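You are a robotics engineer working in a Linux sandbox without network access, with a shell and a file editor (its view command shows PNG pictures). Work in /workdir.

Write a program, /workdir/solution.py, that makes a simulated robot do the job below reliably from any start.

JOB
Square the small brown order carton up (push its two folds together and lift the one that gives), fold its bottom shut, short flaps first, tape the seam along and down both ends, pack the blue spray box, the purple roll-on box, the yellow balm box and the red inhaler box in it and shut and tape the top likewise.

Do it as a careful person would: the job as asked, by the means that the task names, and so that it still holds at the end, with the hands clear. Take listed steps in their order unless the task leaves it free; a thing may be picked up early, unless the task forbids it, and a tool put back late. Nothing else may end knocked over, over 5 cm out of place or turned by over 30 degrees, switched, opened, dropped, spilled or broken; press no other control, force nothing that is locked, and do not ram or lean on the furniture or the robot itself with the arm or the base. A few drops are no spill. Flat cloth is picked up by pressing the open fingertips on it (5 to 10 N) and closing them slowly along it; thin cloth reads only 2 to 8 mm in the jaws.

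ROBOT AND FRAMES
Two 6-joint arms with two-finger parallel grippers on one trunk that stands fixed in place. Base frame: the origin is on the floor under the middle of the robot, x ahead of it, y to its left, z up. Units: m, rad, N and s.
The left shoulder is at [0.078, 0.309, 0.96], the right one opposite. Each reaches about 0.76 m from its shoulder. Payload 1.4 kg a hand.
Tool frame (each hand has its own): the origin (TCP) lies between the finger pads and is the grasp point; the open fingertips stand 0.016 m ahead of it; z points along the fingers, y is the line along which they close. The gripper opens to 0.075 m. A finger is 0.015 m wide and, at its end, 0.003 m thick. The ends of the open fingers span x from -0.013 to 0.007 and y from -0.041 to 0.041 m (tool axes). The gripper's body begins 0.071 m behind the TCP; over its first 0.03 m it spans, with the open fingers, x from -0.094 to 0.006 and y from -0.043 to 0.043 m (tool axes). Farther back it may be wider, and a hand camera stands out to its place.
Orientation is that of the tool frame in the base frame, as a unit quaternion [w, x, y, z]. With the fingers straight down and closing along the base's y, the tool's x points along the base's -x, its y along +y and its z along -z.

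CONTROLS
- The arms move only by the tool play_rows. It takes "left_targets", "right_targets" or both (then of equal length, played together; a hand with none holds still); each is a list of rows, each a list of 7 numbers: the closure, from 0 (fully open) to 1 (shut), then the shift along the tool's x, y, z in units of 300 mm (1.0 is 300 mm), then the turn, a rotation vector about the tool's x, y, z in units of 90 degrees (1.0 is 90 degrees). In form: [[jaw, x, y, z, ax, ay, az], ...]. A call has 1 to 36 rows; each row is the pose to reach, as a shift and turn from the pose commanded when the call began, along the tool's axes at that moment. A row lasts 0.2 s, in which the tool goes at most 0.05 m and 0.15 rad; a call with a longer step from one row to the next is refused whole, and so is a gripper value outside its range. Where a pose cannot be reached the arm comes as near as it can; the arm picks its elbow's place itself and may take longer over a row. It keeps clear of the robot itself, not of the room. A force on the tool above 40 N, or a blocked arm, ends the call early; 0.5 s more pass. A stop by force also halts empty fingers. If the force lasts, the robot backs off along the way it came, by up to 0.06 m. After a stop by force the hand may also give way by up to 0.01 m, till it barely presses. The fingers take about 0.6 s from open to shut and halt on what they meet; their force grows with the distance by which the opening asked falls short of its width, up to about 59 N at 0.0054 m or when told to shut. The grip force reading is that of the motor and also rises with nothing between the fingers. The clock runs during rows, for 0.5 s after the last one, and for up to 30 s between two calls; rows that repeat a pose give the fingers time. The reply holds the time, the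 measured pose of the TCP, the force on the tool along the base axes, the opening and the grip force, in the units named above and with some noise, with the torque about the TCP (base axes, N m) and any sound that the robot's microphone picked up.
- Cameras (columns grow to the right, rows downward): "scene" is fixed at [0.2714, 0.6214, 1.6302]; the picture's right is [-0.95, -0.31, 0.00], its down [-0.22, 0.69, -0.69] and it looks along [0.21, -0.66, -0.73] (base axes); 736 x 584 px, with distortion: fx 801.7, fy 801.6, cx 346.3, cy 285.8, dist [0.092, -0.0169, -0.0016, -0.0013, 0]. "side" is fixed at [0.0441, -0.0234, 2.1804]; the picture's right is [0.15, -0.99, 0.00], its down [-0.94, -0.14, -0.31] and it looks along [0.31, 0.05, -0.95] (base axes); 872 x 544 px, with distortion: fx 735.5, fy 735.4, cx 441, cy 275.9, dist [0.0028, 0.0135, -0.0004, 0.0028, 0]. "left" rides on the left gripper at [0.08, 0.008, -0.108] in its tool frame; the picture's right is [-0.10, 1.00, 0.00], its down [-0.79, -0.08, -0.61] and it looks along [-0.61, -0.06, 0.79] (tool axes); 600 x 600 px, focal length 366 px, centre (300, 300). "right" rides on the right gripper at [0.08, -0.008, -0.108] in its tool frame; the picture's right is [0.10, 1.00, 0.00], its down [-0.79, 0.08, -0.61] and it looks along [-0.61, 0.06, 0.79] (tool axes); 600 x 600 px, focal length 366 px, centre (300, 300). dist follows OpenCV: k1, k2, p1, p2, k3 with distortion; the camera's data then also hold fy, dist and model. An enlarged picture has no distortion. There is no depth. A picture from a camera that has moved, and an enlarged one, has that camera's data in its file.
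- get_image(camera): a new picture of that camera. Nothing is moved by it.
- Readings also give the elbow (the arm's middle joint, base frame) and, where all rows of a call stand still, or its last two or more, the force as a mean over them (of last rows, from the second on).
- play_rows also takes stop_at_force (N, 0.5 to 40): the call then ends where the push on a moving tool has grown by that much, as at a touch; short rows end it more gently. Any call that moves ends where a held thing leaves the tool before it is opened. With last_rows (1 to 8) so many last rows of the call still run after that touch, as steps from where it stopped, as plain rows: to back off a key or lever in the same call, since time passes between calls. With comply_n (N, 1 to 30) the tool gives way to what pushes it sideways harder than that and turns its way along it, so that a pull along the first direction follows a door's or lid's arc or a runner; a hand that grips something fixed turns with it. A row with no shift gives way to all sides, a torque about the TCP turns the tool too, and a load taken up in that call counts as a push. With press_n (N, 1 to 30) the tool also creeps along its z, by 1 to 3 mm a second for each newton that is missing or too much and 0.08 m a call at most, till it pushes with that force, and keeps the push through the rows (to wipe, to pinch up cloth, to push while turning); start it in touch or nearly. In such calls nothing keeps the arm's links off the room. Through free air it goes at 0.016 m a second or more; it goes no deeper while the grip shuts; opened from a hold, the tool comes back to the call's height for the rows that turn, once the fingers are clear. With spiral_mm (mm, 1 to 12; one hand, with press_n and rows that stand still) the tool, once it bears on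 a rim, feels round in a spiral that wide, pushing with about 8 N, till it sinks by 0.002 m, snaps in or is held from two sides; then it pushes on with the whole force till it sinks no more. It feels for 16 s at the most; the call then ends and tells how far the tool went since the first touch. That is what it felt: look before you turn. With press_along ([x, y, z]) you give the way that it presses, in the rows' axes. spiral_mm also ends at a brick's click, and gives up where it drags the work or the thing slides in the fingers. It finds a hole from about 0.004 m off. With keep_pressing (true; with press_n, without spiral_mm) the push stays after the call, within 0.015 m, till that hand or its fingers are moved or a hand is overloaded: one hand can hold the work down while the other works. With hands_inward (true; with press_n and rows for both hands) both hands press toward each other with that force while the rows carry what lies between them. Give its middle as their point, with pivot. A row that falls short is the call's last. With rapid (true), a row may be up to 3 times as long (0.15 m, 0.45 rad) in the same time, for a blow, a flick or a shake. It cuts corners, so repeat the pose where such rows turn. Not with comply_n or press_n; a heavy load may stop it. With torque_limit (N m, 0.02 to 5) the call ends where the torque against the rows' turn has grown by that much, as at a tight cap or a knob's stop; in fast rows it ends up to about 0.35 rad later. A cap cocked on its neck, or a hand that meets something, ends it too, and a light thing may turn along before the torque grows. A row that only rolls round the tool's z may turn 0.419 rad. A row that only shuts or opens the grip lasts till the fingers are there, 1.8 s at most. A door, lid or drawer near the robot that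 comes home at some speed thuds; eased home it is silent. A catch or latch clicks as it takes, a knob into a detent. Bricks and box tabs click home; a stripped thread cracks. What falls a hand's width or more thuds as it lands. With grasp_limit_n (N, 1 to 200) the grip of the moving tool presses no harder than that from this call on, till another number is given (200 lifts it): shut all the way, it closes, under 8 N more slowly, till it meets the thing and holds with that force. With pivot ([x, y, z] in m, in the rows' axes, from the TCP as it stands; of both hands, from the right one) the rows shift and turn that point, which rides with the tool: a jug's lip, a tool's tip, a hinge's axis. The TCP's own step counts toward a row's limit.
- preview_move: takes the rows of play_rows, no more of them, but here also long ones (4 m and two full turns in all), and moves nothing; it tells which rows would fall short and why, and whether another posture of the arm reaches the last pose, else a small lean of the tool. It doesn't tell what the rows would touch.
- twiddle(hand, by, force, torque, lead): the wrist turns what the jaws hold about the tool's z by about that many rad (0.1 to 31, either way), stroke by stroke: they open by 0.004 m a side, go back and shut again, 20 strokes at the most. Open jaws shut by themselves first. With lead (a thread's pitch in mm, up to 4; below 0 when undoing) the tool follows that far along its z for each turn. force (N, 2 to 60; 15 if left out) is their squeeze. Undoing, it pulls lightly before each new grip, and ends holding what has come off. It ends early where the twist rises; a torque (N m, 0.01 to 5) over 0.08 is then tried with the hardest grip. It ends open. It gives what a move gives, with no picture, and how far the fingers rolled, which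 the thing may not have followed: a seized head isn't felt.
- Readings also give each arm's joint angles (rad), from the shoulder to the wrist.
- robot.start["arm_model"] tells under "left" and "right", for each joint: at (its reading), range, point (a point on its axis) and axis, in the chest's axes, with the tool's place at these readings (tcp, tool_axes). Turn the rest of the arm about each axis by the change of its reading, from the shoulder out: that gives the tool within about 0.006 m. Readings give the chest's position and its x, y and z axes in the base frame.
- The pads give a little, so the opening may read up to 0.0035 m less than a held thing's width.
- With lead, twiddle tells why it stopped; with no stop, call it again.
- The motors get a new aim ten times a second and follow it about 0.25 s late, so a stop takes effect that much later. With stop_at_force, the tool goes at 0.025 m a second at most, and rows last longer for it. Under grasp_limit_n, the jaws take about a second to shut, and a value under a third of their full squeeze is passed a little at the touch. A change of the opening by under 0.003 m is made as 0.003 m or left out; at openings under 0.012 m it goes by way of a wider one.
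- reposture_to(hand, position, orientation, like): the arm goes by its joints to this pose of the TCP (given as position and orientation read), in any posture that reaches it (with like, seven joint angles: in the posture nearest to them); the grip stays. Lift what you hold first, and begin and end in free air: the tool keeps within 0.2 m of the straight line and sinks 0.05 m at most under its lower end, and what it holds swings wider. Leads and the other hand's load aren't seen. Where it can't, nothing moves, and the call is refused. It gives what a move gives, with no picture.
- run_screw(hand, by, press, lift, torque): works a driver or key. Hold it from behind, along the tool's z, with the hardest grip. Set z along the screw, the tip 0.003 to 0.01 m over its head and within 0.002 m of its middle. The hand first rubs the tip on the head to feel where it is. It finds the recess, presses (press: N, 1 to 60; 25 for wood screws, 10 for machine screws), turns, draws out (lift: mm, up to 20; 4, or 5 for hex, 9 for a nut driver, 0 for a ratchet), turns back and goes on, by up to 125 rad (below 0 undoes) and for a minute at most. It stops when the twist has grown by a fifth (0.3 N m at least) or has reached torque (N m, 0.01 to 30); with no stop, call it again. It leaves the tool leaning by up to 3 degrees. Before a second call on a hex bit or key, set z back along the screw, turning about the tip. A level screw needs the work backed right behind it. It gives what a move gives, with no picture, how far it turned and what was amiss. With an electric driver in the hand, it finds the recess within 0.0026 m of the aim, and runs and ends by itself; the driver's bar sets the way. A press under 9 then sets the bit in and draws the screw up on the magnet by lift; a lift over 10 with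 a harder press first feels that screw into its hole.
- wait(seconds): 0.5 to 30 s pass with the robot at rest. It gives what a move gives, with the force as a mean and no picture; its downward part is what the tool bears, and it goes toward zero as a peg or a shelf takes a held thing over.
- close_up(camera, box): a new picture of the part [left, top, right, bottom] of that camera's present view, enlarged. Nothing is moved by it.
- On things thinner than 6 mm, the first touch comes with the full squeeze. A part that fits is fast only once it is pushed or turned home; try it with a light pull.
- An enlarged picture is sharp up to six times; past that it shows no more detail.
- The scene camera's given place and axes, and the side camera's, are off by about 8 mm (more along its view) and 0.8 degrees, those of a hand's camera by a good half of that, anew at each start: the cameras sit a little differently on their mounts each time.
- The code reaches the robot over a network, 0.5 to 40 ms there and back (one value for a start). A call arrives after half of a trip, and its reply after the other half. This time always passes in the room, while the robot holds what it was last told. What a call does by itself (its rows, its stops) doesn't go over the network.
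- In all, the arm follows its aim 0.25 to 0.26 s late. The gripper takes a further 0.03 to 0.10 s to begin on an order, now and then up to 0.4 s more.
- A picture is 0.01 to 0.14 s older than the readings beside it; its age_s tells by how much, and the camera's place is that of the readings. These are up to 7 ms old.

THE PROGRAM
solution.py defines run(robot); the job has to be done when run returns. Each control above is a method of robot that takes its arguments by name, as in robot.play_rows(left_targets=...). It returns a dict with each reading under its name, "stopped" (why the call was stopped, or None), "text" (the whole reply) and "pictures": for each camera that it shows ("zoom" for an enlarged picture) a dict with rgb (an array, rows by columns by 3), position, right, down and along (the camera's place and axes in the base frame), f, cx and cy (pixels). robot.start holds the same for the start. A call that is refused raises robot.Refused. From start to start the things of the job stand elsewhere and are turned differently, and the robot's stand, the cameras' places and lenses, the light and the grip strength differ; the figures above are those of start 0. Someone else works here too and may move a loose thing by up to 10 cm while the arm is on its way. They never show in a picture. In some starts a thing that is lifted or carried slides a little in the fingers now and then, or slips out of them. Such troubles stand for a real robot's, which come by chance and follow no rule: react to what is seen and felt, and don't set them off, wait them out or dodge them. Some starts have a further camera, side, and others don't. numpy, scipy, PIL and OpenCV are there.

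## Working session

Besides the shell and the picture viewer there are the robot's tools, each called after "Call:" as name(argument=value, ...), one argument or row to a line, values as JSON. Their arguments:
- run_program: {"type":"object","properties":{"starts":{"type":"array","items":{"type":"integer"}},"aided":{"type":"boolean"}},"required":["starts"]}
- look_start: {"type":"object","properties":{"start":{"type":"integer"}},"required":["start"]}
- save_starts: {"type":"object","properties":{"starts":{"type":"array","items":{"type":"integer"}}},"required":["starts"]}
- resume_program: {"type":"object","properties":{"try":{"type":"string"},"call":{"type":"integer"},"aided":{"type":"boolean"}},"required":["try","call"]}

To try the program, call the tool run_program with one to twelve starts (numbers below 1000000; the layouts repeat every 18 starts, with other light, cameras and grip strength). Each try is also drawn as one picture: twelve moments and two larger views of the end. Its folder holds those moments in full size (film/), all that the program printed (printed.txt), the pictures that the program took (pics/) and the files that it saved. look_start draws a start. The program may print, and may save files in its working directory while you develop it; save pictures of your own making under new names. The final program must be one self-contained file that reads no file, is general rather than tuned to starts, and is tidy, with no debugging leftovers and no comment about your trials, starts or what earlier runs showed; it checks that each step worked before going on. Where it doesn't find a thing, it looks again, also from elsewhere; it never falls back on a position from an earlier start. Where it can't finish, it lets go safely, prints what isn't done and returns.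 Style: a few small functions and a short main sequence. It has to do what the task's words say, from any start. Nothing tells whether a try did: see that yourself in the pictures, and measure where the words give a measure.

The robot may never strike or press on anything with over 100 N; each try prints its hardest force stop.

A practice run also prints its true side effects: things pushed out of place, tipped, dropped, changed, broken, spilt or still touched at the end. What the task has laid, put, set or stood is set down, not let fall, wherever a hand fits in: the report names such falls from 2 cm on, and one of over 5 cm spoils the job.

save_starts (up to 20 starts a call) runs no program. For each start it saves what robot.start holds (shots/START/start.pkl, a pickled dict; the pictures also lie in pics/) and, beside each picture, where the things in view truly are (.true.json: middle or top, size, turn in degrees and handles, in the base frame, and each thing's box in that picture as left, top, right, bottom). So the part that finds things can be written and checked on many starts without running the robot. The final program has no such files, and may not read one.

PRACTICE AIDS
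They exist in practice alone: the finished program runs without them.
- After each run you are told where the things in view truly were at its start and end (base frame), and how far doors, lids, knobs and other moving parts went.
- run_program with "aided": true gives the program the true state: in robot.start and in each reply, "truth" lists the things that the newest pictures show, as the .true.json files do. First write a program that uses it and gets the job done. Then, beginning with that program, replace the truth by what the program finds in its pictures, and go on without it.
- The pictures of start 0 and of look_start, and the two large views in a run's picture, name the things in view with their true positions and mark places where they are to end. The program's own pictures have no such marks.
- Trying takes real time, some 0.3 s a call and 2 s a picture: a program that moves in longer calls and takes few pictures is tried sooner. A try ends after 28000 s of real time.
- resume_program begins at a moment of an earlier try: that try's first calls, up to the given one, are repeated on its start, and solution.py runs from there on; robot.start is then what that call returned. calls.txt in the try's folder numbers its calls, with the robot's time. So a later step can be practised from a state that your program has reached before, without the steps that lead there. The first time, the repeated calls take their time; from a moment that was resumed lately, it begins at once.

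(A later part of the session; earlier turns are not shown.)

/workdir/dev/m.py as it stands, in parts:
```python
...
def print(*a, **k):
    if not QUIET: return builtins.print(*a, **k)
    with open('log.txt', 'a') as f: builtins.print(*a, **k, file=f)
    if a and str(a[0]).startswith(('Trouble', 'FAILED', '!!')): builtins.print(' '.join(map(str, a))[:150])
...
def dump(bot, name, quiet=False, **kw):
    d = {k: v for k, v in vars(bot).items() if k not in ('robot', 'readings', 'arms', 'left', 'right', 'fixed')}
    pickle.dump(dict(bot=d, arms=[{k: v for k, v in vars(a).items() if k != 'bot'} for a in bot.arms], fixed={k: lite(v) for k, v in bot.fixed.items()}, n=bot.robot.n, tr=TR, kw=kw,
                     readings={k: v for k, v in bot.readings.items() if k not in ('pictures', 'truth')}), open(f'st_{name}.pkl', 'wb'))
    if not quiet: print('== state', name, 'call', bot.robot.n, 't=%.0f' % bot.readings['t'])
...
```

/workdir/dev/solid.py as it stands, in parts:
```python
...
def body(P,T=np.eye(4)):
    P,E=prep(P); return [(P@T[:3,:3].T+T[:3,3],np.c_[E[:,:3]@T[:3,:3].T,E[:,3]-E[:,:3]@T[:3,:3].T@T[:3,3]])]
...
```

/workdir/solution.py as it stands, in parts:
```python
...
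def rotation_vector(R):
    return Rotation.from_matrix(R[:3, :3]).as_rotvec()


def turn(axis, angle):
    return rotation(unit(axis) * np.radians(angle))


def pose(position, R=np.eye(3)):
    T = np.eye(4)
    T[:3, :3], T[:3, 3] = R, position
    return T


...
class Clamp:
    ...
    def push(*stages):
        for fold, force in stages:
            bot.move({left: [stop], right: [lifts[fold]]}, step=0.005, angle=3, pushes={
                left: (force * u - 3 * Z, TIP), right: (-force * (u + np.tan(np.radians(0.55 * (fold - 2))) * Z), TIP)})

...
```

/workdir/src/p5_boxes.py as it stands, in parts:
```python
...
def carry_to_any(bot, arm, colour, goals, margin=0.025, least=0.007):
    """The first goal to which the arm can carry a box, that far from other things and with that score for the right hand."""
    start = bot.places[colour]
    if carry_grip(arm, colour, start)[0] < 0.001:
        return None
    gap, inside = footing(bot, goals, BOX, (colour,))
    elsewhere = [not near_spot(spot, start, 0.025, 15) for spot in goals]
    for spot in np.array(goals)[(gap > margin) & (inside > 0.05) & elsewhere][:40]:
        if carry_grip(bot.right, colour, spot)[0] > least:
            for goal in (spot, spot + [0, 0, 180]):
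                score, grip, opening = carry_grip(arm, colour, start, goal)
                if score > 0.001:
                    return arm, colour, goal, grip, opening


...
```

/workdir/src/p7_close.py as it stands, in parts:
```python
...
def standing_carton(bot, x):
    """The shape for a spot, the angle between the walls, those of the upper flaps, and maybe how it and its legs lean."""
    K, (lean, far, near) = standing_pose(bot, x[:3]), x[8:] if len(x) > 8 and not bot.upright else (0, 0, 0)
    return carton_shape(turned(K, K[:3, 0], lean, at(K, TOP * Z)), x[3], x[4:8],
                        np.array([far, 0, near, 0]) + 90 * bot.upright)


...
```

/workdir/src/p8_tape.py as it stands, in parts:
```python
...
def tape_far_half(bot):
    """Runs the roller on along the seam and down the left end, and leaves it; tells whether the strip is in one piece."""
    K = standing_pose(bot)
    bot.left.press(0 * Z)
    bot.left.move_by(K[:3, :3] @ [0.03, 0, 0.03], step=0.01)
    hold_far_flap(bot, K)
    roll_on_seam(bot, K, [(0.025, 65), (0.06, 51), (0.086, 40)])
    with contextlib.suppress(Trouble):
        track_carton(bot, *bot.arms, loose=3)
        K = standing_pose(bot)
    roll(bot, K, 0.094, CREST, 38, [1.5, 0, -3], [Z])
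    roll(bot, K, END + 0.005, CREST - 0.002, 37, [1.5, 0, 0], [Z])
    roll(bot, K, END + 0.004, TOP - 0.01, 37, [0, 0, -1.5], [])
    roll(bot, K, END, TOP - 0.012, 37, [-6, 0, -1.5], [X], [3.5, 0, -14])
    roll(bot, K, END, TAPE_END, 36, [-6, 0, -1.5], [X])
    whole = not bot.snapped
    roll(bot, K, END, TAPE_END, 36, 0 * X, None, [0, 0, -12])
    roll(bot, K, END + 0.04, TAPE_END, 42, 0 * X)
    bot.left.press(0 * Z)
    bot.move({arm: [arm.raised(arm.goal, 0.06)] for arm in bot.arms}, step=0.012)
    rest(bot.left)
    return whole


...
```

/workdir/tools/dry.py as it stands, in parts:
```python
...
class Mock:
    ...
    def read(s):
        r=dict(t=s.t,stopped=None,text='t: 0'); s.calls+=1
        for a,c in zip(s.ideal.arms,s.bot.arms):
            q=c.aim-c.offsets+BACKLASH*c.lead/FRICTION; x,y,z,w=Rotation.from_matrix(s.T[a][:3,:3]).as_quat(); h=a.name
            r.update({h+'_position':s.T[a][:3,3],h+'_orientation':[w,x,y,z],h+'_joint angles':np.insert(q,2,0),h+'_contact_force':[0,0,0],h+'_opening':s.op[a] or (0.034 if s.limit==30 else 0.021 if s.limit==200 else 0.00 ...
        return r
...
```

```bash
cd /workdir && sed -n 228,232p src/p2_arm.py; echo ---; sed -n 349,355p src/p2_arm.py; echo ---; sed -n 151,156p src/p7_close.py; echo ---; cat src/p9_main.py; sed -n 1,25p src/p1_geometry.py
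```

```text
    def tethered(self, T):
        """An order drawn in so far that the arm does not count as blocked if it stays where it is."""
        gap = (T - self.stated)[:3, 3]
        return shifted(T, -unit(gap) * max(0, np.linalg.norm(gap) - 0.058 - 0.003 * np.linalg.norm(self.push[0] + self.weight[0])))

---
            rows, parts = {}, {arm: path[first:first + 33] + path[-1:] * pause * (first + 33 >= length)
                               for arm, path in paths.items()}
            for arm, part in parts.items():
                rows[arm.name + '_targets'] = [[1 - arm.opening / OPEN] + (T[:3, 3] / 0.3).tolist() + (rotation_vector(T) / (np.pi / 2)).tolist()
                                               for T in inverse(arm.command) @ np.array(part)]
            short = self.take(self.robot.play_rows(**rows, **options), length == 2, patience)
            done = min(short.values(), default=36)
---
        start = bot.places['carton'] + [0, 0, 180]
        spots = np.linspace(start, np.r_[goal[:2], start[2] + wrap(goal[2] - start[2])], 3)
        rolled = [on_table(spot, stand_height(bot) * way(roll)[1] + (WIDE / 2 + CARD) * way(roll)[0] + lift) @ pose(0, turn(X, roll - 90))
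                  for spot, roll,
                  lift in zip(spots[[0, 0, 1, 2, 2, 2]], (0, 40, 70, 90, 90, 90), (0, 0.035, 0.03, 0.03, 0.012, 0))]
        return flap_hold(bot, rolled[0], rolled[1:], (4, 8, 12, 18, 26))
---


# ---------------------------------------------------------------------------- trouble

def withdraw(arm):
    """Takes a hand back, or up if it holds something, till it is clear of everything."""
    path = [arm.goal]
    for _ in range(8):
        path.append(arm.raised(path[-1], 0.025) if arm.held else arm.raised(backed(path[-1], 0.025), 0.005))
    q, room = arm.solve(path)
    gaps = np.where(np.minimum.accumulate(room) > -0.03, np.minimum(arm.clearance(q), 0.015), -1)
    gaps[:7] -= 0.001 * np.arange(6, -1, -1) * (arm.held == 'gun')    # far enough for the tape to tear off
    if gaps[2] > -0.9 and arm.clearance(q[0]) < 0.03:
        arm.move(*path[1:gaps[2:].argmax() + 3], step=0.012)


def free_hands(bot):
    """Lets go of the carton, sets down what is carried and brings both hands to rest."""
    if not bot.lying:    # its flaps may spring up
        bot.obstacles['carton'] = block_on_table(bot.places['carton'],
                                                 (LONG + 0.02, WIDE + 0.02, stand_height(bot) + LEGS))
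    for arm in bot.right, bot.left:
        arm.press(0 * Z)
        if not arm.held or arm.reading('opening') < 0.015:
            let_go(arm, min(arm.reading('opening') + 0.015, OPEN))
        withdraw(arm)
    for arm in sorted(bot.arms, key=lambda arm: bool(arm.held)):
        if arm.held == 'gun':
            lay_gun_down(bot, bot.places['gun'])
        elif arm.held:
            set_box_down(bot, arm, bot.places[arm.held], 0.048)
        rest(arm)


def take_stock(bot):
    """Looks at all things anew."""
    find_carton(bot)
    track_gun(bot)
    if bot.upright and not bot.lying:
        bot.packed += seen_inside(bot, [colour for colour in unpacked(bot) if colour not in bot.obstacles])
    for colour in unpacked(bot):
        track_box(bot, colour)


def attempt(bot, step, tries=7):
    """Whether a step could be done; after any trouble it is begun again from what is seen then."""
    for count in range(tries):
        try:
            if count:
                free_hands(bot)
            if count and 'unknown' not in bot.obstacles:
                take_stock(bot)
            step(bot)
            return True
        except Exception as trouble:
            print('Trouble:', trouble)
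    return False


# ---------------------------------------------------------------------------- the job

STEPS = [('get its bearings', calibrate), ('find the things', survey), ('slide the carton aside', shift_carton_aside),
         ('stand the boxes aside', store_boxes), ('square the carton', square_carton), ('stand it up', stand_up),
         ('shut and tape its bottom', shut_and_tape), ('turn it over', turn_over), ('pack the boxes', pack_boxes),
         ('shut and tape its top', shut_and_tape), ('put the tape gun back', return_gun)]


def run(robot):
    bot = Bot(robot)
    undone = [name for name, _ in itertools.dropwhile(lambda step: attempt(bot, step[1]), STEPS)]
    attempt(bot, free_hands, 2)
    if undone and 'home' in bot.places:
        attempt(bot, return_gun, 2)
    print('The robot did not: ' + '; '.join(undone) if undone else 'The carton is packed and taped shut.')
"""Erects an order carton, tapes its bottom, packs four boxes and tapes its top.

Lengths are in metres, forces in newtons, joint angles in radians and all other angles in
degrees. A pose is a 4 x 4 matrix in the base frame. A shape is a set of blocks, given as
(poses, half sizes).
"""
import contextlib
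import functools
import itertools
import re

import cv2
import numpy as np
from scipy.linalg import block_diag
from scipy.spatial.transform import Rotation

X, Y, Z = np.eye(3)
TABLE = 0.74


class Trouble(Exception):
    """A step did not work."""


def check(condition, complaint):
```

```bash
cd /workdir && python3 - <<'EOF'
import sys; sys.path.insert(0,'tools')
from ed import *
def s(f,a,b):
    t=open(f).read(); assert t.count(a)==1,(f,a); open(f,'w').write(t.replace(a,b))
s('src/p2_arm.py',"""max(0, np.linalg.norm(gap) - 0.058 - 0.003 * np.linalg.norm(self.push[0] + self.weight[0])))""",
"""max(0, np.linalg.norm(gap) - 0.058
                                           - 0.003 * np.linalg.norm(self.push[0] + self.weight[0])))""")
s('src/p2_arm.py',"""(T[:3, 3] / 0.3).tolist() + (rotation_vector(T) / (np.pi / 2)).tolist()
""","""(T[:3, 3] / 0.3).tolist()
                                               + (rotation_vector(T) / (np.pi / 2)).tolist()
""")
s('src/p7_close.py',""" + lift) @ pose(0, turn(X, roll - 90))
                  for spot, roll,
                  lift in zip(spots[[0, 0, 1, 2, 2, 2]], (0, 40, 70, 90, 90, 90), (0, 0.035, 0.03, 0.03, 0.012, 0))]""",
""" + lift)
                  @ pose(0, turn(X, roll - 90))
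                  for spot, roll, lift in zip(spots[[0, 0, 1, 2, 2, 2]], (0, 40, 70, 90, 90, 90),
                                              (0, 0.035, 0.03, 0.03, 0.012, 0))]""")
s('src/p5_boxes.py','"""The first goal to which the arm can carry a box, that far from other things and with that score for the right hand."""','"""The first goal to which the arm can carry a box, that far from other things, with that right-hand score."""')
s('src/p7_close.py','"""The shape for a spot, the angle between the walls, those of the upper flaps, and maybe how it and its legs lean."""','"""The shape for a spot, the angle between the walls, the upper flaps\' angles and how it and its legs lean."""')
s('src/p8_tape.py','"""Runs the roller on along the seam and down the left end, and leaves it; tells whether the strip is in one piece."""','"""Runs the roller along the seam and down the left end, and leaves it; tells whether the strip is whole."""')
EOF
python3 tools/build.py final; awk 'length>120' solution.py | wc -l; diff /tmp/src_1348 src | grep '^>' | grep -E -A1 "for [a-z_, ]*,$"; python3 - <<'EOF'
import ast,glob
def nodoc(s):
    t=ast.parse(s)
    for n in ast.walk(t):
        if isinstance(n,(ast.FunctionDef,ast.ClassDef,ast.Module)) and ast.get_docstring(n): n.body[0].value.value=''
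    return ast.dump(t)
a=''.join(open(f).read() for f in sorted(glob.glob('/tmp/src_1348/p*.py')))
print('same code:',nodoc(a)==nodoc(open('/workdir/solution.py').read()))
EOF
cp solution.py /tmp/final_v2.py; md5sum solution.py; pgrep -af python | head
```

```text
0
same code: True
141f8ba100f0cef43f6b2f2b3642cfe8  solution.py
```

Call:
run_program(
  starts=[5004,5008,5012,5015,5017,5006],
  aided=false,
)

```text
start 5004: the program ran to its end; ended at 2419 s after 1527 calls; force stops 0; side effects: none; picture: runs/169_start5004/film.png
truly, at the start (base frame, m): small brown order carton middle [0.51, -0.21, 0.742], turned -100.0 degrees; blue spray box middle [0.511, 0.221, 0.781], turned 3.0 degrees; small brown order carton inside top [0.464, -0.201, 0.818], turned -100.0 degrees; purple roll-on box middle [0.575, 0.15, 0.781], turned -5.0 degrees; yellow balm box middle [0.497, 0.081, 0.781], turned 6.0 degrees; red inhaler box middle [0.504, -0.012, 0.757], turned 0.0 degrees; small brown order carton left bottom flap middle [0.428, -0.169, 0.748], turned to 0.0 degrees (shut 90.0, open 0.0); small brown order carton front bottom flap middle [0.42, -0.194, 0.742], turned to 0.0 degrees (shut 90.0, open 0.0); small brown order carton left wall middle [0.514, -0.185, 0.748], turned to 2.0 degrees (shut 90.0, open 0.0); small brown order carton back bottom flap middle [0.393, -0.341, 0.751], turned to 0.0 degrees (shut 90.0, open 0.0); small brown order carton right bottom flap middle [0.393, -0.366, 0.744], turned to -0.0 degrees (shut 90.0, open 0.0); small brown order carton back wall middle [0.483, -0.357, 0.751], turned to 178.0 degrees (shut 90.0, open 0.0); small brown order carton left top flap middle [0.601, -0.201, 0.748], turned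 to 0.0 degrees (shut 90.0, open 0.0); small brown order carton right wall middle [0.479, -0.382, 0.744], turned to 2.0 degrees (shut 90.0, open 0.0); small brown order carton front top flap middle [0.6, -0.226, 0.742], turned to 0.0 degrees (shut 90.0, open 0.0); small brown order carton back top flap middle [0.573, -0.374, 0.751], turned to 0.0 degrees (shut 90.0, open 0.0)
truly, at the end (base frame, m): small brown order carton middle [0.543, -0.112, 0.795], turned -47.0 degrees
truly, parts that move: small brown order carton left bottom flap turns from 90 (shut) to 0 (open) degrees: 0 at the start, 0 to 89.7 on the way, 89.7 at the end; small brown order carton front bottom flap turns from 90 (shut) to 0 (open) degrees: 0 at the start, 0 to 90 on the way, 90 at the end; small brown order carton left wall turns from 90 (shut) to 0 (open) degrees: 2 at the start, 2 to 90.4 on the way, 90.3 at the end; small brown order carton back bottom flap turns from 90 (shut) to 0 (open) degrees: 0 at the start, 0 to 90 on the way, 90 at the end; small brown order carton right bottom flap turns from 90 (shut) to 0 (open) degrees: -0 at the start, -0 to 89.7 on the way, 89.7 at the end; small brown order carton back wall turns from 90 (shut) to 0 (open) degrees: 178 at the start, 89.6 to 178 on the way, 89.7 at the end; small brown order carton left top flap turns from 90 (shut) to 0 (open) degrees: 0 at the start, 0 to 100.3 on the way, 90 at the end; small brown order carton right wall turns from 90 (shut) to 0 (open) degrees: 2 at the start, 2 to 90.4 on the way, 90.3 at the end
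Trouble: the tape tore on the way
The carton is packed and taped shut.

start 5008: the program ran to its end; ended at 1818 s after 1162 calls; force stops 0; side effects: none; picture: runs/169_start5008/film.png
truly, at the start (base frame, m): small brown order carton middle [0.51, -0.115, 0.742], turned -90.0 degrees; blue spray box middle [0.475, 0.265, 0.781], turned 0.0 degrees; small brown order carton inside top [0.463, -0.115, 0.818], turned -90.0 degrees; purple roll-on box middle [0.479, 0.197, 0.781], turned 0.0 degrees; yellow balm box middle [0.541, 0.129, 0.757], turned 0.0 degrees; red inhaler box middle [0.479, 0.061, 0.781], turned 0.0 degrees; small brown order carton left bottom flap middle [0.423, -0.09, 0.748], turned to 0.0 degrees (shut 90.0, open 0.0); small brown order carton front bottom flap middle [0.419, -0.115, 0.742], turned to 0.0 degrees (shut 90.0, open 0.0); small brown order carton back bottom flap middle [0.419, -0.265, 0.751], turned to 0.0 degrees (shut 90.0, open 0.0); small brown order carton left wall middle [0.51, -0.09, 0.748], turned to 2.0 degrees (shut 90.0, open 0.0); small brown order carton right bottom flap middle [0.423, -0.29, 0.744], turned to -0.0 degrees (shut 90.0, open 0.0); small brown order carton back wall middle [0.51, -0.265, 0.751], turned to 178.0 degrees (shut 90.0, open 0.0); small brown order carton left top flap middle [0.597, -0.09, 0.748], turned to 0.0 degrees (shut 90.0, open 0.0); small brown order carton front top flap middle [0.601, -0.115, 0.742], turned to 0.0 degrees (shut 90.0, open 0.0)
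truly, at the end (base frame, m): small brown order carton middle [0.492, -0.107, 0.795], turned -47.0 degrees; blue spray box middle [0.414, -0.136, 0.788], turned 43.0 degrees; purple roll-on box middle [0.387, -0.105, 0.788], turned 42.0 degrees; yellow balm box middle [0.464, -0.184, 0.788], turned 44.0 degrees; red inhaler box middle [0.492, -0.216, 0.788], turned 44.0 degrees
truly, parts that move: small brown order carton left bottom flap turns from 90 (shut) to 0 (open) degrees: 0 at the start, 0 to 108.5 on the way, 89.7 at the end; small brown order carton front bottom flap turns from 90 (shut) to 0 (open) degrees: 0 at the start, -0.9 to 90.3 on the way, 90 at the end; small brown order carton back bottom flap turns from 90 (shut) to 0 (open) degrees: 0 at the start, -0.9 to 90.3 on the way, 90 at the end; small brown order carton left wall turns from 90 (shut) to 0 (open) degrees: 2 at the start, 2 to 135 on the way, 89.1 at the end; small brown order carton right bottom flap turns from 90 (shut) to 0 (open) degrees: -0 at the start, -0 to 98.3 on the way, 89.7 at the end; small brown order carton back wall turns from 90 (shut) to 0 (open) degrees: 178 at the start, 45 to 178 on the way, 90.9 at the end; small brown order carton left top flap turns from 90 (shut) to 0 (open) degrees: 0 at the start, -0.4 to 100.2 on the way, 90 at the end; small brown order carton front top flap turns from 90 (shut) to 0 (open) degrees: 0 at the start, -2 to 90.3 on the way, 90.3 at the end
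Trouble: the flap was not gripped
The carton is packed and taped shut.

start 5012: the program ran to its end; ended at 581 s after 361 calls; force stops 0; side effects: none; picture: runs/169_start5012/film.png
truly, at the start (base frame, m): small brown order carton middle [0.291, -0.22, 0.742], turned -118.0 degrees; blue spray box middle [0.626, 0.125, 0.757], turned -161.0 degrees; small brown order carton inside top [0.249, -0.198, 0.818], turned -118.0 degrees; purple roll-on box middle [0.493, 0.074, 0.757], turned 119.0 degrees; yellow balm box middle [0.438, -0.086, 0.757], turned 140.0 degrees; red inhaler box middle [0.578, -0.117, 0.757], turned 53.0 degrees; small brown order carton left wall middle [0.303, -0.198, 0.748], turned to 2.0 degrees (shut 90.0, open 0.0); small brown order carton left top flap middle [0.38, -0.239, 0.748], turned to 0.0 degrees (shut 90.0, open 0.0); small brown order carton front top flap middle [0.371, -0.263, 0.742], turned to 0.0 degrees (shut 90.0, open 0.0); small brown order carton left bottom flap middle [0.225, -0.157, 0.748], turned to 0.0 degrees (shut 90.0, open 0.0); small brown order carton front bottom flap middle [0.21, -0.177, 0.742], turned to 0.0 degrees (shut 90.0, open 0.0); small brown order carton back wall middle [0.22, -0.352, 0.751], turned to 178.0 degrees (shut 90.0, open 0.0); small brown order carton back top flap middle [0.301, -0.395, 0.751], turned to 0.0 degrees (shut 90.0, open 0.0); small brown order carton back bottom flap middle [0.14, -0.309, 0.751], turned to 0.0 degrees (shut 90.0, open 0.0); carton leaflet middle [0.678, -0.233, 0.873], turned -135.0 degrees; red tape gun middle [0.09, -0.545, 0.769], turned -35.0 degrees
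truly, at the end (base frame, m): small brown order carton middle [0.245, -0.219, 0.742], turned -126.0 degrees; blue spray box middle [0.626, 0.125, 0.757], turned -161.0 degrees; small brown order carton inside top [0.207, -0.191, 0.818], turned -126.0 degrees; purple roll-on box middle [0.493, 0.074, 0.757], turned 119.0 degrees; yellow balm box middle [0.438, -0.086, 0.757], turned 140.0 degrees; red inhaler box middle [0.578, -0.117, 0.757], turned 53.0 degrees; red tape gun middle [0.09, -0.545, 0.769], turned -35.0 degrees; small brown order carton back top flap middle [0.229, -0.394, 0.751], turned to 0.0 degrees (shut 90.0, open 0.0); small brown order carton back wall middle [0.156, -0.34, 0.751], turned to 178.0 degrees (shut 90.0, open 0.0); small brown order carton back bottom flap middle [0.083, -0.285, 0.751], turned to 0.0 degrees (shut 90.0, open 0.0); small brown order carton front top flap middle [0.319, -0.274, 0.742], turned to 0.1 degrees (shut 90.0, open 0.0)
truly, parts that move: small brown order carton left wall turns from 90 (shut) to 0 (open) degrees: 2 at the start, 2 to 2 on the way, 2 at the end; small brown order carton left top flap turns from 90 (shut) to 0 (open) degrees: 0 at the start, 0 to 0 on the way, 0 at the end; small brown order carton front top flap turns from 90 (shut) to 0 (open) degrees: 0 at the start, 0 to 0.1 on the way, 0.1 at the end; small brown order carton left bottom flap turns from 90 (shut) to 0 (open) degrees: 0 at the start, 0 to 0 on the way, 0 at the end; small brown order carton front bottom flap turns from 90 (shut) to 0 (open) degrees: 0 at the start, 0 to 0.1 on the way, 0.1 at the end; small brown order carton back wall turns from 90 (shut) to 0 (open) degrees: 178 at the start, 178 to 178 on the way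, 178 at the end; small brown order carton back top flap turns from 90 (shut) to 0 (open) degrees: 0 at the start, 0 to 0 on the way, 0 at the end; small brown order carton back bottom flap turns from 90 (shut) to 0 (open) degrees: 0 at the start, 0 to 0 on the way, 0 at the end
Trouble: the flat carton is not in sight
Trouble: the flat carton is not in sight
Trouble: the carton is not clearly seen
Trouble: the carton is not clearly seen
Trouble: the flat carton is not in sight
Trouble: the carton is not clearly seen
Trouble: the carton is not clearly seen
The robot did not: slide the carton aside; stand the boxes aside; square the carton; stand it up; shut and tape its bottom; turn it over; pack the boxes; shut and tape its top; put the tape gun back

start 5015: the program ran to its end; ended at 1809 s after 1162 calls; force stops 0; side effects: none; picture: runs/169_start5015/film.png
truly, at the start (base frame, m): small brown order carton middle [0.378, -0.242, 0.742], turned -85.0 degrees; blue spray box middle [0.4, 0.143, 0.757], turned -76.0 degrees; small brown order carton inside top [0.332, -0.246, 0.818], turned -85.0 degrees; purple roll-on box middle [0.525, 0.06, 0.757], turned 71.0 degrees; yellow balm box middle [0.32, -0.016, 0.757], turned -87.0 degrees; red inhaler box middle [0.419, -0.032, 0.757], turned 83.0 degrees; small brown order carton left bottom flap middle [0.289, -0.224, 0.748], turned to 0.0 degrees (shut 90.0, open 0.0); small brown order carton front bottom flap middle [0.287, -0.25, 0.742], turned to 0.0 degrees (shut 90.0, open 0.0); small brown order carton left wall middle [0.376, -0.217, 0.748], turned to 2.0 degrees (shut 90.0, open 0.0); small brown order carton back bottom flap middle [0.3, -0.399, 0.751], turned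 to 0.0 degrees (shut 90.0, open 0.0); small brown order carton left top flap middle [0.464, -0.21, 0.748], turned to 0.0 degrees (shut 90.0, open 0.0); small brown order carton back wall middle [0.391, -0.392, 0.751], turned to 178.0 degrees (shut 90.0, open 0.0); small brown order carton front top flap middle [0.469, -0.235, 0.742], turned to 0.0 degrees (shut 90.0, open 0.0); small brown order carton back top flap middle [0.482, -0.384, 0.751], turned to 0.0 degrees (shut 90.0, open 0.0); brown gift tray middle [0.55, 0.4, 0.755], turned -90.0 degrees
truly, at the end (base frame, m): small brown order carton middle [0.476, -0.115, 0.795], turned -46.0 degrees; blue spray box middle [0.368, -0.109, 0.788], turned -135.0 degrees; small brown order carton inside top [0.421, -0.168, 0.748], turned -46.0 degrees; purple roll-on box middle [0.448, -0.193, 0.788], turned 44.0 degrees; yellow balm box middle [0.476, -0.224, 0.788], turned -136.0 degrees; red inhaler box middle [0.398, -0.139, 0.788], turned 44.0 degrees; red tape gun middle [0.498, -0.623, 0.769], turned 10.0 degrees
truly, parts that move: small brown order carton left bottom flap turns from 90 (shut) to 0 (open) degrees: 0 at the start, 0 to 89.7 on the way, 89.7 at the end; small brown order carton front bottom flap turns from 90 (shut) to 0 (open) degrees: 0 at the start, 0 to 90 on the way, 90 at the end; small brown order carton left wall turns from 90 (shut) to 0 (open) degrees: 2 at the start, 2 to 88.8 on the way, 88.8 at the end; small brown order carton back bottom flap turns from 90 (shut) to 0 (open) degrees: 0 at the start, 0 to 90 on the way, 90 at the end; small brown order carton left top flap turns from 90 (shut) to 0 (open) degrees: 0 at the start, -0.6 to 100.3 on the way, 90 at the end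; small brown order carton back wall turns from 90 (shut) to 0 (open) degrees: 178 at the start, 91.1 to 178 on the way, 91.2 at the end; small brown order carton front top flap turns from 90 (shut) to 0 (open) degrees: 0 at the start, -1.5 to 90.3 on the way, 90.3 at the end; small brown order carton back top flap turns from 90 (shut) to 0 (open) degrees: 0 at the start, -15.6 to 90.3 on the way, 89.9 at the end
The carton is packed and taped shut.

start 5017: the program ran to its end; ended at 1724 s after 1131 calls; force stops 0; side effects: none; picture: runs/169_start5017/film.png
truly, at the start (base frame, m): small brown order carton middle [0.476, -0.276, 0.742], turned -102.0 degrees; blue spray box middle [0.47, 0.125, 0.781], turned -7.0 degrees; small brown order carton inside top [0.43, -0.266, 0.818], turned -102.0 degrees; purple roll-on box middle [0.536, 0.041, 0.757], turned 177.0 degrees; yellow balm box middle [0.475, -0.021, 0.781], turned 0.0 degrees; red inhaler box middle [0.509, -0.097, 0.757], turned -5.0 degrees; small brown order carton left bottom flap middle [0.395, -0.234, 0.748], turned to 0.0 degrees (shut 90.0, open 0.0); small brown order carton front bottom flap middle [0.386, -0.257, 0.742], turned to 0.0 degrees (shut 90.0, open 0.0); small brown order carton left wall middle [0.481, -0.251, 0.748], turned to 2.0 degrees (shut 90.0, open 0.0); small brown order carton back bottom flap middle [0.356, -0.404, 0.751], turned to 0.0 degrees (shut 90.0, open 0.0); small brown order carton back wall middle [0.445, -0.423, 0.751], turned to 178.0 degrees (shut 90.0, open 0.0); small brown order carton left top flap middle [0.566, -0.269, 0.748], turned to 0.0 degrees (shut 90.0, open 0.0); small brown order carton front top flap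 middle [0.565, -0.295, 0.742], turned to 0.0 degrees (shut 90.0, open 0.0); small brown order carton back top flap middle [0.535, -0.441, 0.751], turned to 0.0 degrees (shut 90.0, open 0.0); brown gift tray middle [0.6, 0.35, 0.755], turned -90.0 degrees
truly, at the end (base frame, m): small brown order carton middle [0.489, -0.118, 0.795], turned -48.0 degrees; blue spray box middle [0.485, -0.226, 0.788], turned 43.0 degrees; small brown order carton inside top [0.432, -0.169, 0.748], turned -48.0 degrees; purple roll-on box middle [0.456, -0.196, 0.788], turned -138.0 degrees; yellow balm box middle [0.41, -0.145, 0.788], turned 41.0 degrees; red inhaler box middle [0.381, -0.115, 0.788], turned -138.0 degrees
truly, parts that move: small brown order carton left bottom flap turns from 90 (shut) to 0 (open) degrees: 0 at the start, 0 to 89.7 on the way, 89.7 at the end; small brown order carton front bottom flap turns from 90 (shut) to 0 (open) degrees: 0 at the start, 0 to 90 on the way, 90 at the end; small brown order carton left wall turns from 90 (shut) to 0 (open) degrees: 2 at the start, 2 to 88.4 on the way, 88.4 at the end; small brown order carton back bottom flap turns from 90 (shut) to 0 (open) degrees: 0 at the start, 0 to 90 on the way, 90 at the end; small brown order carton back wall turns from 90 (shut) to 0 (open) degrees: 178 at the start, 91.6 to 178 on the way, 91.6 at the end; small brown order carton left top flap turns from 90 (shut) to 0 (open) degrees: 0 at the start, -0.8 to 100.2 on the way, 90 at the end; small brown order carton front top flap turns from 90 (shut) to 0 (open) degrees: 0 at the start, -0.7 to 90.3 on the way, 90.3 at the end; small brown order carton back top flap turns from 90 (shut) to 0 (open) degrees: 0 at the start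, -16.3 to 90.3 on the way, 90 at the end
The carton is packed and taped shut.

start 5006: the program ran to its end; ended at 2347 s after 1502 calls; force stops 1, the hardest at 49 N; side effects: none; picture: runs/169_start5006/film.png
truly, at the start (base frame, m): small brown order carton middle [0.425, -0.182, 0.742], turned -71.0 degrees; blue spray box middle [0.386, 0.194, 0.757], turned 170.0 degrees; small brown order carton inside top [0.38, -0.197, 0.818], turned -71.0 degrees; purple roll-on box middle [0.464, -0.002, 0.757], turned -177.0 degrees; yellow balm box middle [0.469, 0.087, 0.757], turned -176.0 degrees; red inhaler box middle [0.302, 0.03, 0.757], turned 37.0 degrees; small brown order carton left bottom flap middle [0.334, -0.186, 0.748], turned to 0.0 degrees (shut 90.0, open 0.0); small brown order carton front bottom flap middle [0.338, -0.211, 0.742], turned to 0.0 degrees (shut 90.0, open 0.0); small brown order carton left wall middle [0.416, -0.158, 0.748], turned to 2.0 degrees (shut 90.0, open 0.0); small brown order carton left top flap middle [0.499, -0.13, 0.748], turned to 0.0 degrees (shut 90.0, open 0.0); small brown order carton back bottom flap middle [0.387, -0.353, 0.751], turned to 0.0 degrees (shut 90.0, open 0.0); small brown order carton front top flap middle [0.511, -0.152, 0.742], turned to 0.0 degrees (shut 90.0, open 0.0); small brown order carton back wall middle [0.473, -0.324, 0.751], turned to 178.0 degrees (shut 90.0, open 0.0); small brown order carton right bottom flap middle [0.398, -0.376, 0.744], turned to -0.0 degrees (shut 90.0, open 0.0); small brown order carton right wall middle [0.481, -0.348, 0.744], turned to 2.0 degrees (shut 90.0, open 0.0); small brown order carton back top flap middle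 [0.559, -0.294, 0.751], turned to 0.0 degrees (shut 90.0, open 0.0)
truly, at the end (base frame, m): small brown order carton middle [0.46, -0.095, 0.795], turned -53.0 degrees; blue spray box middle [0.442, -0.203, 0.788], turned 37.0 degrees; purple roll-on box middle [0.421, -0.169, 0.788], turned -143.0 degrees; red inhaler box middle [0.38, -0.116, 0.788], turned 36.0 degrees; red tape gun middle [0.448, -0.572, 0.769], turned 11.0 degrees; small brown order carton right wall middle [0.461, -0.226, 0.795], turned to 87.4 degrees (shut 90.0, open 0.0); small brown order carton right top flap middle [0.437, -0.196, 0.845], turned to 88.4 degrees (shut 90.0, open 0.0); small brown order carton back wall middle [0.34, -0.192, 0.795], turned to 92.6 degrees (shut 90.0, open 0.0); small brown order carton back top flap middle [0.359, -0.178, 0.878], turned to 37.9 degrees (shut 90.0, open 0.0); small brown order carton back bottom flap middle [0.371, -0.17, 0.742], turned to 90.0 degrees (shut 90.0, open 0.0)
truly, parts that move: small brown order carton left bottom flap turns from 90 (shut) to 0 (open) degrees: 0 at the start, 0 to 89.7 on the way, 89.7 at the end; small brown order carton front bottom flap turns from 90 (shut) to 0 (open) degrees: 0 at the start, 0 to 90 on the way, 90 at the end; small brown order carton left wall turns from 90 (shut) to 0 (open) degrees: 2 at the start, 2 to 87.5 on the way, 87.4 at the end; small brown order carton left top flap turns from 90 (shut) to 0 (open) degrees: 0 at the start, -0.3 to 100.2 on the way, 88.8 at the end; small brown order carton back bottom flap turns from 90 (shut) to 0 (open) degrees: 0 at the start, 0 to 90 on the way, 90 at the end; small brown order carton front top flap turns from 90 (shut) to 0 (open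) degrees: 0 at the start, -1.5 to 90.3 on the way, 52.8 at the end; small brown order carton back wall turns from 90 (shut) to 0 (open) degrees: 178 at the start, 92.5 to 178 on the way, 92.6 at the end; small brown order carton right bottom flap turns from 90 (shut) to 0 (open) degrees: -0 at the start, -0 to 89.7 on the way, 89.7 at the end
Trouble: a move ended early: stopped in row 2 (right hand): the force on the tool passed its limit at 49 N (the readings are from after the stop) (hand on the robot's body); the commanded pose is now the measured one
Trouble: a move ended early: stopped in row 4 (left hand): the arm was blocked (hand on something outside); the commanded pose is now the measured one
Trouble: a move ended early: stopped in row 6 (left hand): the arm was blocked (hand on something outside); the commanded pose is now the measured one
Trouble: a move ended early: stopped in row 4 (left hand): the arm was blocked (hand on something outside); the commanded pose is now the measured one
Trouble: a move ended early: stopped in row 4 (left hand): the arm was blocked (hand on something outside); the commanded pose is now the measured one
Trouble: a move ended early: stopped in row 4 (left hand): the arm was blocked (hand on something outside); the commanded pose is now the measured one
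Trouble: a move ended early: stopped in row 4 (left hand): the arm was blocked (hand on something outside); the commanded pose is now the measured one
Trouble: a move ended early: stopped in row 4 (left hand): the arm was blocked (hand on something outside); the commanded pose is now the measured one
The robot did not: shut and tape its top; put the tape gun back
```

```bash
cd /workdir && ls runs/169_start5012/pics | tail -30 && ls runs/169_start5006/film && grep -n -E "stop|block" runs/169_start5006/calls.txt | head -20; grep -n "flat carton is not in sight\|not clearly seen" src/p*.py
```

```text
342_left.json
342_left.png
345_scene.json
345_scene.png
346_side.json
346_side.png
350_left.json
350_left.png
353_scene.json
353_scene.png
354_side.json
354_side.png
366_left.json
366_left.png
369_scene.json
369_scene.png
370_side.json
370_side.png
374_left.json
374_left.png
377_scene.json
377_scene.png
378_side.json
378_side.png
382_left.json
382_left.png
385_scene.json
385_scene.png
386_side.json
386_side.png
00_0s.png
01_54s.png
02_155s.png
03_248s.png
04_398s.png
05_751s.png
06_926s.png
07_1270s.png
08_1547s.png
09_1830s.png
10_2230s.png
11_2347s.png
src/p4_things.py:157:        check(top > 0, 'the fingertips are not clearly seen')
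src/p4_things.py:183:    check(fits, 'the flat carton is not in sight')
src/p4_things.py:270:    check(np.abs(size - TABLE_TOP).max() < 0.05, 'the edges of the table are not clearly seen')
src/p4_things.py:313:    check(fits, 'the tape gun is not clearly seen')
src/p5_boxes.py:349:    check(fit.support > 40 and fit.quality > least, 'what the %s hand holds is not clearly seen' % arm.name)
src/p6_square.py:71:        check(accept_lying_carton(bot, max(fits, key=lambda fit: fit.support)), 'the lying carton is not clearly seen')
src/p7_close.py:65:    raise Trouble('the carton is not clearly seen')
```

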